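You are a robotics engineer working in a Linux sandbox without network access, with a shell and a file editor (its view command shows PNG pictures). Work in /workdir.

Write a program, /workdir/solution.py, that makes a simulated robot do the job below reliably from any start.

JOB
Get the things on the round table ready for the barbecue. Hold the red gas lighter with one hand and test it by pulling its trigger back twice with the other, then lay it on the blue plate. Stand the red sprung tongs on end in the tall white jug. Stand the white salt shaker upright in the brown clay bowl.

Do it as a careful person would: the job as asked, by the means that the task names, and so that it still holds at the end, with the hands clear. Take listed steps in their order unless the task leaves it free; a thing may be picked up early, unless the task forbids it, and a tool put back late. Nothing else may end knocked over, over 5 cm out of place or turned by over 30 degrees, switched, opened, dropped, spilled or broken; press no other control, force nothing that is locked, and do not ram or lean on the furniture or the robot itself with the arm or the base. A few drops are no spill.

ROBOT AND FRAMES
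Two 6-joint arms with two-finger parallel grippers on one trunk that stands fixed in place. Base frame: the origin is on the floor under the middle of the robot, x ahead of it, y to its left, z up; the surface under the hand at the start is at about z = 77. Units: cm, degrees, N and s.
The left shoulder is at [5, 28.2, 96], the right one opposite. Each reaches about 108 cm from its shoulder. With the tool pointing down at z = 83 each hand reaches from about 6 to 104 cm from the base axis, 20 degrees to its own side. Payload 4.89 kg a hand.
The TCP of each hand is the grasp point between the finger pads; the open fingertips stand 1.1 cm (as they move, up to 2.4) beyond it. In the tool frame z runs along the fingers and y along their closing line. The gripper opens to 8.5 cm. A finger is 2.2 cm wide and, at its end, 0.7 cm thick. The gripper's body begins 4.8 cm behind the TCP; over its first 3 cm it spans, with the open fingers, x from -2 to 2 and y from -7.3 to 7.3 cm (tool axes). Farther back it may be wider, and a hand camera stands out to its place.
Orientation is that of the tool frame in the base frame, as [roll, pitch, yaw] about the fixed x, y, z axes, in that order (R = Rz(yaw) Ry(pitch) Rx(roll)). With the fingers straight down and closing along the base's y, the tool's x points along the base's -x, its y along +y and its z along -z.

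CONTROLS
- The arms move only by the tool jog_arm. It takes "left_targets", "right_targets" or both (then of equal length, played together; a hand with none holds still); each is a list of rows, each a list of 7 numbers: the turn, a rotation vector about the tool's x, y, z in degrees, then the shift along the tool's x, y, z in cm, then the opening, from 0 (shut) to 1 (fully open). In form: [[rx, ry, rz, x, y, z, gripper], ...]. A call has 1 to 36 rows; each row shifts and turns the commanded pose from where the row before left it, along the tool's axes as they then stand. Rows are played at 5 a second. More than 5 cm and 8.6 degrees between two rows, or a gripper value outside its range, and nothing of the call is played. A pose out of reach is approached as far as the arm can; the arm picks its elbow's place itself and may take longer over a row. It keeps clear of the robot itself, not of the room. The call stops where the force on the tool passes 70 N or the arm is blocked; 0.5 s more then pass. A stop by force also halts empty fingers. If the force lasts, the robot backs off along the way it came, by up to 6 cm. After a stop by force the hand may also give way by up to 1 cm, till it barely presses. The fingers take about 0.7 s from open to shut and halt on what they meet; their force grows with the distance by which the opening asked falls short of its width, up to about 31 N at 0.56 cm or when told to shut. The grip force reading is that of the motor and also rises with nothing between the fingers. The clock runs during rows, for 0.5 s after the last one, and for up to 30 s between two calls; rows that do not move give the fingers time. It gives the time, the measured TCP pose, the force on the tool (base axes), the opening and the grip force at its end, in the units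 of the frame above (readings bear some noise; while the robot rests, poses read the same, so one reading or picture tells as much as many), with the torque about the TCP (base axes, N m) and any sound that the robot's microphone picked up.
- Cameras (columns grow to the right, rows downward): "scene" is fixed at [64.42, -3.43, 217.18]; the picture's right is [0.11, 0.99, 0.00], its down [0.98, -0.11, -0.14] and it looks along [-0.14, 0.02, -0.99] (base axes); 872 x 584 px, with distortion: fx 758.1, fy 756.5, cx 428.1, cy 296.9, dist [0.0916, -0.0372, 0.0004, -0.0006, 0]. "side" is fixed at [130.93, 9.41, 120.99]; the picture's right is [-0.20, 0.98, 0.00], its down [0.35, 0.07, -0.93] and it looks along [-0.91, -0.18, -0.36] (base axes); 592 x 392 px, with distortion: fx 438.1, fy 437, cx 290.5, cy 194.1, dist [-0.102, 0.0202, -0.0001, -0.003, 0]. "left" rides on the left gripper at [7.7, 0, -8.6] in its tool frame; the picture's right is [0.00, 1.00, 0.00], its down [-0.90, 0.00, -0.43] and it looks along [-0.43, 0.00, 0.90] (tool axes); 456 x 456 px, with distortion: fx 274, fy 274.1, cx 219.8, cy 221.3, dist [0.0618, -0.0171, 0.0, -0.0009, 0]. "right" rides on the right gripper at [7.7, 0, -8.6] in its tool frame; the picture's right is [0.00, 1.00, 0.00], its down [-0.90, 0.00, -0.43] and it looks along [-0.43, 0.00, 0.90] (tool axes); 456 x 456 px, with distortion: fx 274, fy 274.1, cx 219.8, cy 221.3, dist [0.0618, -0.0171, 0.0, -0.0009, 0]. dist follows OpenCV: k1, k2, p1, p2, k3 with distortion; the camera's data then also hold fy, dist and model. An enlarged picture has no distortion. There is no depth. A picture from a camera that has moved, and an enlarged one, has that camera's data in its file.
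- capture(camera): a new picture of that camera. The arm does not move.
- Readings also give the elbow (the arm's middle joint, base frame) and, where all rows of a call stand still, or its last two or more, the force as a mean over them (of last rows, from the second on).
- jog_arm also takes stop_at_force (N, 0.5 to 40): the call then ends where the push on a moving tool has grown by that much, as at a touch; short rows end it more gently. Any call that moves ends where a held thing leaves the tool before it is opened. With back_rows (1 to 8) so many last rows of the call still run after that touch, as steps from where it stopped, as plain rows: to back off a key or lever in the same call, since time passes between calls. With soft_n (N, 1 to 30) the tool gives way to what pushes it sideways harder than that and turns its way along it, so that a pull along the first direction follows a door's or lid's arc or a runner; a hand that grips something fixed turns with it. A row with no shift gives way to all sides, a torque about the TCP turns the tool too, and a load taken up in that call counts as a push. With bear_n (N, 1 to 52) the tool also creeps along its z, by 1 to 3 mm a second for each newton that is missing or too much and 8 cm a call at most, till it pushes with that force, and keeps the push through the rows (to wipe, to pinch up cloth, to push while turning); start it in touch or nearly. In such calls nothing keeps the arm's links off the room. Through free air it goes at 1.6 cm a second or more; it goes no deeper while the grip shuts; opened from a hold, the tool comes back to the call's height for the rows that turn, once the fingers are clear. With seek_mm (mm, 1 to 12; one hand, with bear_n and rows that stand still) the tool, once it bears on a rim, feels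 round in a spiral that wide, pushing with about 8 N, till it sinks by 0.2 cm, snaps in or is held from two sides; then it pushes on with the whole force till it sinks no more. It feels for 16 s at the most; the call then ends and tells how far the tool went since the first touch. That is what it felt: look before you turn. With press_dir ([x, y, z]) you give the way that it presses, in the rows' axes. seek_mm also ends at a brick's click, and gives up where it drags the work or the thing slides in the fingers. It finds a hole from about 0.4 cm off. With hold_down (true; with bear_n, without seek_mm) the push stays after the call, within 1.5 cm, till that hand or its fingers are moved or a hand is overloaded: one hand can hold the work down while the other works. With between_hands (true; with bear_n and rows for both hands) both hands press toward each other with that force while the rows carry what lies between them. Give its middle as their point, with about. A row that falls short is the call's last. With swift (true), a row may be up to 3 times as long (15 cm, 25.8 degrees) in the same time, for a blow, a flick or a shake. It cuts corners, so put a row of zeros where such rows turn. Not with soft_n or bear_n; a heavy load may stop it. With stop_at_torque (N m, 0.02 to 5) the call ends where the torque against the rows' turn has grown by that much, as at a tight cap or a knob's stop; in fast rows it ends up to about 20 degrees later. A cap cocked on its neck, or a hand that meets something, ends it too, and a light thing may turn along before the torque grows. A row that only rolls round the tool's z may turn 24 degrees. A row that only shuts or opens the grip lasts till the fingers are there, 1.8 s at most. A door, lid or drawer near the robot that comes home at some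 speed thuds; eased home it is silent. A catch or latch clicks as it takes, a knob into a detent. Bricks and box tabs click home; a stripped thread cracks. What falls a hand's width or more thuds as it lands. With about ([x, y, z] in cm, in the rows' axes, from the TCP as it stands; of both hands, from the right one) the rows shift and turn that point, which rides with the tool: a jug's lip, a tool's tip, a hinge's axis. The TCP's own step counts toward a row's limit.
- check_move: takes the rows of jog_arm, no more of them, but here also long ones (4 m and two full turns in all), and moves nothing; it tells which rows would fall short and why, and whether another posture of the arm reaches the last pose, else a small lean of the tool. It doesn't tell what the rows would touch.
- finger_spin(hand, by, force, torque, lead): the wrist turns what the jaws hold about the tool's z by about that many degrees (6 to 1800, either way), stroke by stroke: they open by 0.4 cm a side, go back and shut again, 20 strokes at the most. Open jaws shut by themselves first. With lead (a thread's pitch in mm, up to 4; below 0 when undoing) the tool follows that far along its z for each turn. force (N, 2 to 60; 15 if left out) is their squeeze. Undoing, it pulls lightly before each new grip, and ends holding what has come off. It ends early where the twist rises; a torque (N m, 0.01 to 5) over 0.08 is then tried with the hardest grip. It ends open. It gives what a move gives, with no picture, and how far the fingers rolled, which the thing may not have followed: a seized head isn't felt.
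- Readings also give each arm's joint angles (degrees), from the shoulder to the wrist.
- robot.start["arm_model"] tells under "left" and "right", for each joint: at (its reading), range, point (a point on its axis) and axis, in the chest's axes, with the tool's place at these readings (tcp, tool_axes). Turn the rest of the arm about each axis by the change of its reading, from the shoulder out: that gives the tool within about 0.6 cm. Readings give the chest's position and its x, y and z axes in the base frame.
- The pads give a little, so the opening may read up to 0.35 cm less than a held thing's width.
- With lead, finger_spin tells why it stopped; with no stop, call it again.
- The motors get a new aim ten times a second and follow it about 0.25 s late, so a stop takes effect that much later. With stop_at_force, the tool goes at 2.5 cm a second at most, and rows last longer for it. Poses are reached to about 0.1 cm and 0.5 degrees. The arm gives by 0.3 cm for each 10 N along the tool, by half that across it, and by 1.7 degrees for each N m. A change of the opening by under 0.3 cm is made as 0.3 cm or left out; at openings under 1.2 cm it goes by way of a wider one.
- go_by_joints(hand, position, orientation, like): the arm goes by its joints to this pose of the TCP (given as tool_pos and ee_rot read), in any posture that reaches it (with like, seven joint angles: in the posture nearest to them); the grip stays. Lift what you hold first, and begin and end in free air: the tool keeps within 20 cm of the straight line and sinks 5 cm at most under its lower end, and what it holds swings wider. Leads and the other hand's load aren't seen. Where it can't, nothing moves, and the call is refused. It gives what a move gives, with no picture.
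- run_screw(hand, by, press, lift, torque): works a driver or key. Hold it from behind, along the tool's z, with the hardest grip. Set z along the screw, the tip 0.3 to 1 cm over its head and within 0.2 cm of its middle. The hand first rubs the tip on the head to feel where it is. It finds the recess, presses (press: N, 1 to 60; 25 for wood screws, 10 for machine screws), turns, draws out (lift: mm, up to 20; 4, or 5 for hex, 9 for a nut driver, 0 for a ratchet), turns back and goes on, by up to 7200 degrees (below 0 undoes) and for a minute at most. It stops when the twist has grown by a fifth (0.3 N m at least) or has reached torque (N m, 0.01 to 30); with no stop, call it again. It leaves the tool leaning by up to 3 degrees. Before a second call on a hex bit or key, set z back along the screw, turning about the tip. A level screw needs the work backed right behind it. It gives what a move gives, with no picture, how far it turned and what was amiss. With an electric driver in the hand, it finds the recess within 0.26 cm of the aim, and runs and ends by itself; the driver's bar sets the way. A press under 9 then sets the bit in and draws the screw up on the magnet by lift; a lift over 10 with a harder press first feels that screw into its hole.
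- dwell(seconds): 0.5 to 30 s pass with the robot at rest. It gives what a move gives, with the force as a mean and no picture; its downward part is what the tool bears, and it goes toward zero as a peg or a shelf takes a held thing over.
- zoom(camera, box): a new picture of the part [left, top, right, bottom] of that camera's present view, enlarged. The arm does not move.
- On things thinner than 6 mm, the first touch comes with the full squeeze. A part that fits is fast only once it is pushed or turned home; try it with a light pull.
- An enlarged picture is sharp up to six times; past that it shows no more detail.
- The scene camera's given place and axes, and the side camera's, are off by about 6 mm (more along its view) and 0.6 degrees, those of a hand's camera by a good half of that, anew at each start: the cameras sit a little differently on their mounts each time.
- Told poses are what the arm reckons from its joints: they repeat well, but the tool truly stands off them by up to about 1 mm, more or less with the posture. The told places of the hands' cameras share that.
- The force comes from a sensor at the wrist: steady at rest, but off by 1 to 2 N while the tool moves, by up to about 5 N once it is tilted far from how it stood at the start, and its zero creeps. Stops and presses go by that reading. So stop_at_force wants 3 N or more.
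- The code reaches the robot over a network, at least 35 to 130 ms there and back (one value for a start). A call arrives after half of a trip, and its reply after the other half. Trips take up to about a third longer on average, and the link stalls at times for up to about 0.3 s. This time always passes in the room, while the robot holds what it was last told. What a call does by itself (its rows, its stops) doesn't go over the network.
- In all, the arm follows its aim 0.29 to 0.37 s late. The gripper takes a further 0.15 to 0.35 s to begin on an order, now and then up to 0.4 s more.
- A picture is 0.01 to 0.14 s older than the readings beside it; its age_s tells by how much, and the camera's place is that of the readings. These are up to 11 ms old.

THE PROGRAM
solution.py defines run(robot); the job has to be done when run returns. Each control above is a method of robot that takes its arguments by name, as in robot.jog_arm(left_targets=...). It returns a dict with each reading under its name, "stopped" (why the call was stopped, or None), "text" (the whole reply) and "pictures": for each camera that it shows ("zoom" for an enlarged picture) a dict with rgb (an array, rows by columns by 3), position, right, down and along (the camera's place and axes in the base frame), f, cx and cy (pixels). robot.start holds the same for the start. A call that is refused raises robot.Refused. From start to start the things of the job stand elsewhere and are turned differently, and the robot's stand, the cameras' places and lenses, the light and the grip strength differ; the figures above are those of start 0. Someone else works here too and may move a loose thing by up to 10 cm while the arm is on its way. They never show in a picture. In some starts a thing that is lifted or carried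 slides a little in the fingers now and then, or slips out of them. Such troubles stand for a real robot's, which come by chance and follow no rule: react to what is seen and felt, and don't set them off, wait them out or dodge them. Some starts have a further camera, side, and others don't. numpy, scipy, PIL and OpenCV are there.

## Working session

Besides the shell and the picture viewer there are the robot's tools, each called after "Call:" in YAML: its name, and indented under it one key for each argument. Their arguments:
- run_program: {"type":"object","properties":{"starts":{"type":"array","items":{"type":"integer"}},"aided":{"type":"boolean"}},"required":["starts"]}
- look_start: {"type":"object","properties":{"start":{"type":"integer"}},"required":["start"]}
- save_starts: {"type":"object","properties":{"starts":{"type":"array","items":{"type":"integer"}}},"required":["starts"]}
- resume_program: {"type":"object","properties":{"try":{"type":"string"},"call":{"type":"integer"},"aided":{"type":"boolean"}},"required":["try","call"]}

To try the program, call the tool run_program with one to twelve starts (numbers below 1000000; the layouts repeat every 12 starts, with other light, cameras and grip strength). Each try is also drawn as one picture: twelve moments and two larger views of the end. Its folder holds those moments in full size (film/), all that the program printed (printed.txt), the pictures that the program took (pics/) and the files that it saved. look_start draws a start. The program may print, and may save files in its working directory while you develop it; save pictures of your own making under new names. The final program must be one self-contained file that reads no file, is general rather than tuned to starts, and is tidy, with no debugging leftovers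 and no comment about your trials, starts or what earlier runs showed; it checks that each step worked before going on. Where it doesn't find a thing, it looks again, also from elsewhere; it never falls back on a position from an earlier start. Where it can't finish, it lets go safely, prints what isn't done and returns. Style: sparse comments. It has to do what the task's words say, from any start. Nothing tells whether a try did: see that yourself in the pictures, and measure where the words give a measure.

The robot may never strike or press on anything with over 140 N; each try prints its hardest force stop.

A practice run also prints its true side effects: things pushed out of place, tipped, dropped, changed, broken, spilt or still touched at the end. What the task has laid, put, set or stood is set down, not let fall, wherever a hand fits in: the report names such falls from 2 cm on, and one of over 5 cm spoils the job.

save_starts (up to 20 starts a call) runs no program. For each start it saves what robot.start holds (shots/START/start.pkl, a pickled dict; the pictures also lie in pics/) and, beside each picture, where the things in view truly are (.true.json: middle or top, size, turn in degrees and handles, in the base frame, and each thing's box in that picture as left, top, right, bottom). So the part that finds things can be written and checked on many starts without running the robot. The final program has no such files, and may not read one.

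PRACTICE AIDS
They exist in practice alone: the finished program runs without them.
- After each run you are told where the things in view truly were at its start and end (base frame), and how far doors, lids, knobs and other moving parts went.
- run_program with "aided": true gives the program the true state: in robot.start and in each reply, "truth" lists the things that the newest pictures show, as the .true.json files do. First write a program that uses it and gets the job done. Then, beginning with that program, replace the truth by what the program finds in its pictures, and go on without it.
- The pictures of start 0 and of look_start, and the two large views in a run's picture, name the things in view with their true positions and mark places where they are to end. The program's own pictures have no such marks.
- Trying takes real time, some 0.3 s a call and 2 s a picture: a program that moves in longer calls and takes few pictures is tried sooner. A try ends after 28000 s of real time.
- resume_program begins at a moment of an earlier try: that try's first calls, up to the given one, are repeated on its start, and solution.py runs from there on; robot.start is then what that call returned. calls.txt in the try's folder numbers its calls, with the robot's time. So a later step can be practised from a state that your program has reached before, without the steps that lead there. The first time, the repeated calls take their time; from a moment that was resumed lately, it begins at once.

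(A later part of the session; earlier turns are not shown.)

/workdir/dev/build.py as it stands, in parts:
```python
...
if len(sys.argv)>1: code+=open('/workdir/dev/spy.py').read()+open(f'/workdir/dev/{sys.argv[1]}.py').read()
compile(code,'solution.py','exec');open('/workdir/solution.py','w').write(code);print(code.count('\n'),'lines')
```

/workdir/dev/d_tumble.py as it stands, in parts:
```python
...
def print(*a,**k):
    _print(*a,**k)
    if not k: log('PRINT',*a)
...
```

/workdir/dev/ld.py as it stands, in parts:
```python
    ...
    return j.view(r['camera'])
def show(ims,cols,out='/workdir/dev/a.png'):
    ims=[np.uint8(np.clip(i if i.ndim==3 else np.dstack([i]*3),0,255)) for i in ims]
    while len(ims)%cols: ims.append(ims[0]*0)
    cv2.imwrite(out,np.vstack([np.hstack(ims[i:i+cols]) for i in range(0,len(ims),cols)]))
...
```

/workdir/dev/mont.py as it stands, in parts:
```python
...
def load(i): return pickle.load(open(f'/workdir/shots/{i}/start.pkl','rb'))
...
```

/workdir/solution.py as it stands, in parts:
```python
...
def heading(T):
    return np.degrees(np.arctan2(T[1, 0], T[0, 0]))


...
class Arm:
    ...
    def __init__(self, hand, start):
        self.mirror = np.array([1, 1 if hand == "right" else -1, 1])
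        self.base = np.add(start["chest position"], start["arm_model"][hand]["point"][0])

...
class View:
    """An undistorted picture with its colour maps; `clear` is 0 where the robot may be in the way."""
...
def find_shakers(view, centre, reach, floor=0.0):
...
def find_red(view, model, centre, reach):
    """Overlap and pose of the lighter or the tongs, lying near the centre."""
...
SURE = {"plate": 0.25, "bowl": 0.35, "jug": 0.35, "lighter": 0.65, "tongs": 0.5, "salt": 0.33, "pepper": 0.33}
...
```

```bash
cd /workdir; python3 - <<'E'
import glob,cv2,json,numpy as np
exec(open('solution.py').read())
ims=[]
for s in (2004,3005,4014,5023,6032,7041,8050,9059,10068,11077,12086,13095):
    f=sorted(glob.glob(f'runs/030_start{s}/film/*.png'))[-1];im=cv2.resize(cv2.imread(f),(400,268),interpolation=cv2.INTER_AREA)
    cv2.putText(im,str(s),(5,22),0,.7,(0,255,255),2);ims.append(im)
cv2.imwrite('dev/a.png',np.vstack([np.hstack(ims[i:i+4]) for i in range(0,12,4)]))
for run,name,p in (('029_start104','tongs',(52.5,23)),('029_start106','salt',(110.8,-57)),('029_start107','lighter',(50.3,1.8)),('029_start108','lighter',(34.1,-5)),('029_start111','lighter',(51.4,4.8)),('030_start2004','lighter',(34.1,-5)),('030_start13095','tongs',(41.7,8.4))):
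    out=[];last=None
    for f in sorted(glob.glob(f'runs/{run}/pics/*_left.png')+glob.glob(f'runs/{run}/pics/*_right.png')):
        c=json.load(open(f[:-3]+'json'));c['rgb']=cv2.imread(f)[...,::-1]
        s=np.array([*p,78])-c['position'];d=np.linalg.norm(s)
        if d>48 or s@c['along']/d<0.8: continue
        v=View(c)
        if name=='salt': sc,T=max([(a,T) for a,T,k in find_shakers(v,p,12) if k=='salt'],key=lambda x:x[0],default=(0,None))
        else: sc,T=find_red(v,name,p,16)
        if sc>SURE[name]: out.append(f"{f.split('/')[-1][:3]}:({T[0,3]:.0f},{T[1,3]:.0f})")
    print(run,name,' '.join(out[:9]))
E
cmp solution.py runs/030_start2004/solution.py && echo same
```

```text
029_start104 tongs 000:(49,34) 003:(49,34) 052:(40,10) 058:(40,10) 083:(49,34) 085:(49,34) 089:(48,35) 096:(40,38) 098:(40,38)
029_start106 salt 123:(111,-57) 127:(111,-57) 129:(111,-57) 138:(111,-57) 141:(111,-57) 143:(111,-57)
029_start107 lighter 000:(47,5) 003:(47,5) 028:(47,6) 032:(48,6) 034:(48,-1) 044:(48,-1) 048:(48,-1) 051:(48,-1) 061:(53,-10)
029_start108 lighter 028:(38,-6) 032:(39,-6) 034:(38,-11) 044:(37,-14) 048:(37,-13) 050:(31,6) 068:(42,-11) 070:(42,-11) 073:(42,-11)
029_start111 lighter 000:(55,8) 001:(55,8) 030:(55,7) 034:(55,8) 037:(51,2) 049:(51,1) 053:(51,2) 055:(51,2) 065:(52,11)
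030_start2004 lighter 031:(39,-6) 035:(39,-6) 037:(39,-14) 047:(38,-14) 051:(39,-14) 053:(39,-14) 064:(26,8) 071:(26,8) 077:(26,8)
030_start13095 tongs 000:(48,18) 001:(48,18) 029:(48,18) 033:(48,18) 036:(38,9) 046:(48,18) 053:(48,18) 059:(48,18) 087:(48,18)
same
```

View /workdir/dev/a.png

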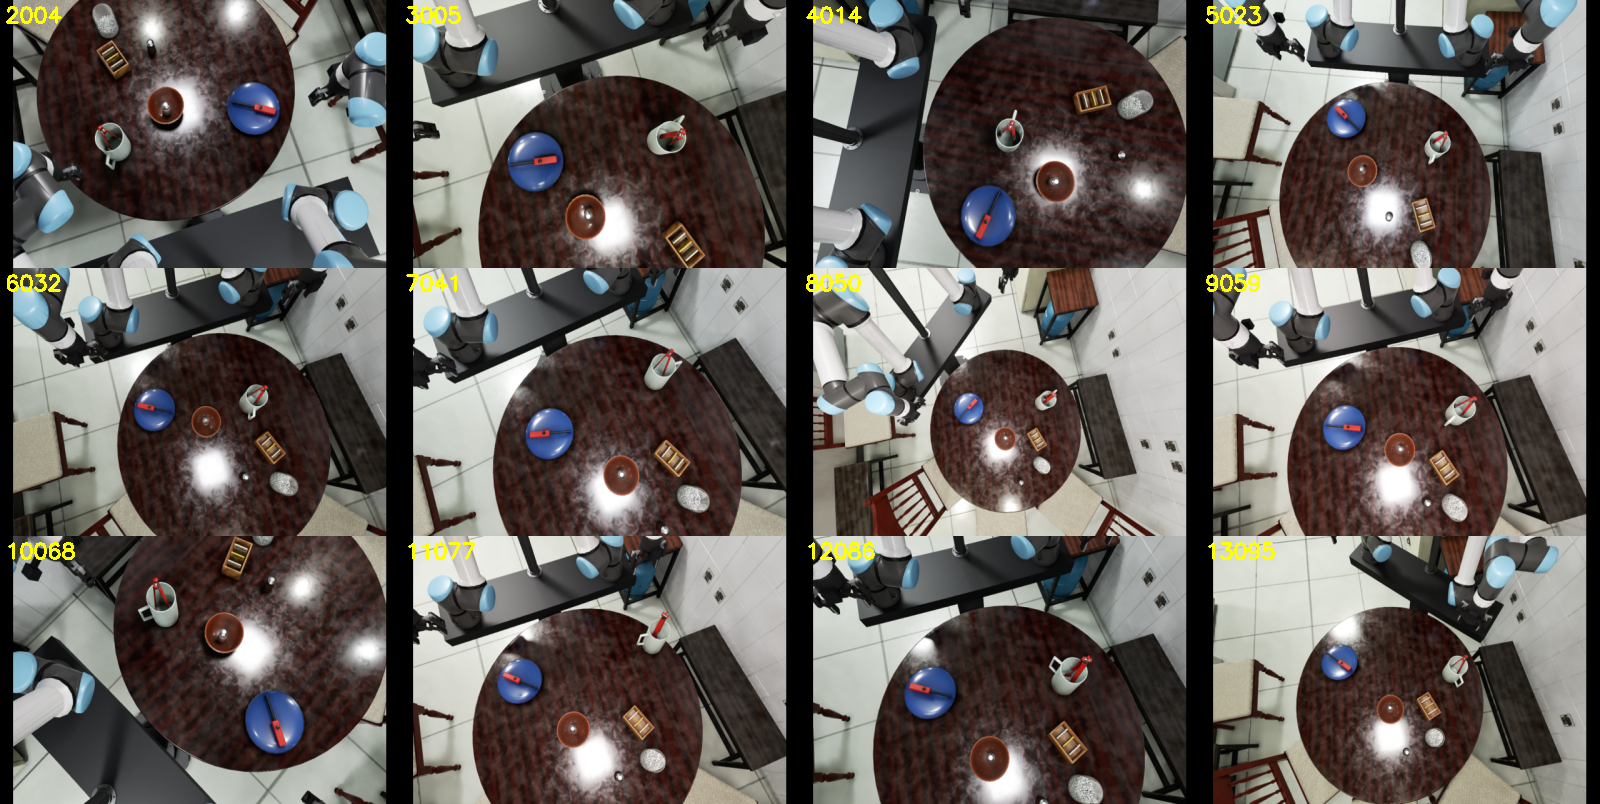

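```bash
cd /workdir; python3 - <<'E'
import glob,cv2,json,numpy as np
exec(open('solution.py').read())
p=(41.7,8.4)
for f in sorted(glob.glob('runs/030_start13095/pics/*_left.png')+glob.glob('runs/030_start13095/pics/*_right.png')):
    n=int(f.split('/')[-1][:3])
    if not 80<n<112: continue
    c=json.load(open(f[:-3]+'json'));c['rgb']=cv2.imread(f)[...,::-1]
    sc,T=find_red(View(c),'tongs',p,16)
    if T is not None: print(n,round(sc,2),T[:2,3].round(1),round(heading(T)))
E
head -12 solution.py; tail -14 solution.py
```

```text
87 0.74 [48.2 17.5] -132
90 0.78 [48.  17.7] -132
92 0.86 [38.3 25.4] -103
100 0.81 [38.6 25.6] -102
102 0.73 [38.4 25.5] -102
106 0.77 [38.3 25.5] -102
108 0.77 [38.3 25.5] -102
"""Barbecue table: test the lighter and lay it on the plate, stand the tongs in the jug, the salt in the bowl.

Units are cm, degrees and N. Poses are 4 x 4 matrices in the base frame.
"""
import itertools

import cv2
import numpy as np
from scipy.spatial.transform import Rotation

TABLE = 77.0
HANDS = ("right", "left")


def run(robot):
    job, undone = Job(robot), []
    job.persist(job.survey)
    for name in VESSEL:
        if name == "tongs":
            job.persist(job.clear_ahead)
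        if not job.persist(job.bring, name):
            undone.append(f"putting the {name} in place")
    if job.pulls() < PULLS:
        undone.insert(0, "testing the lighter")
    job.regroup(last=True)
    print("Not done: " + ", ".join(undone) + "." if undone else "All done.")
```

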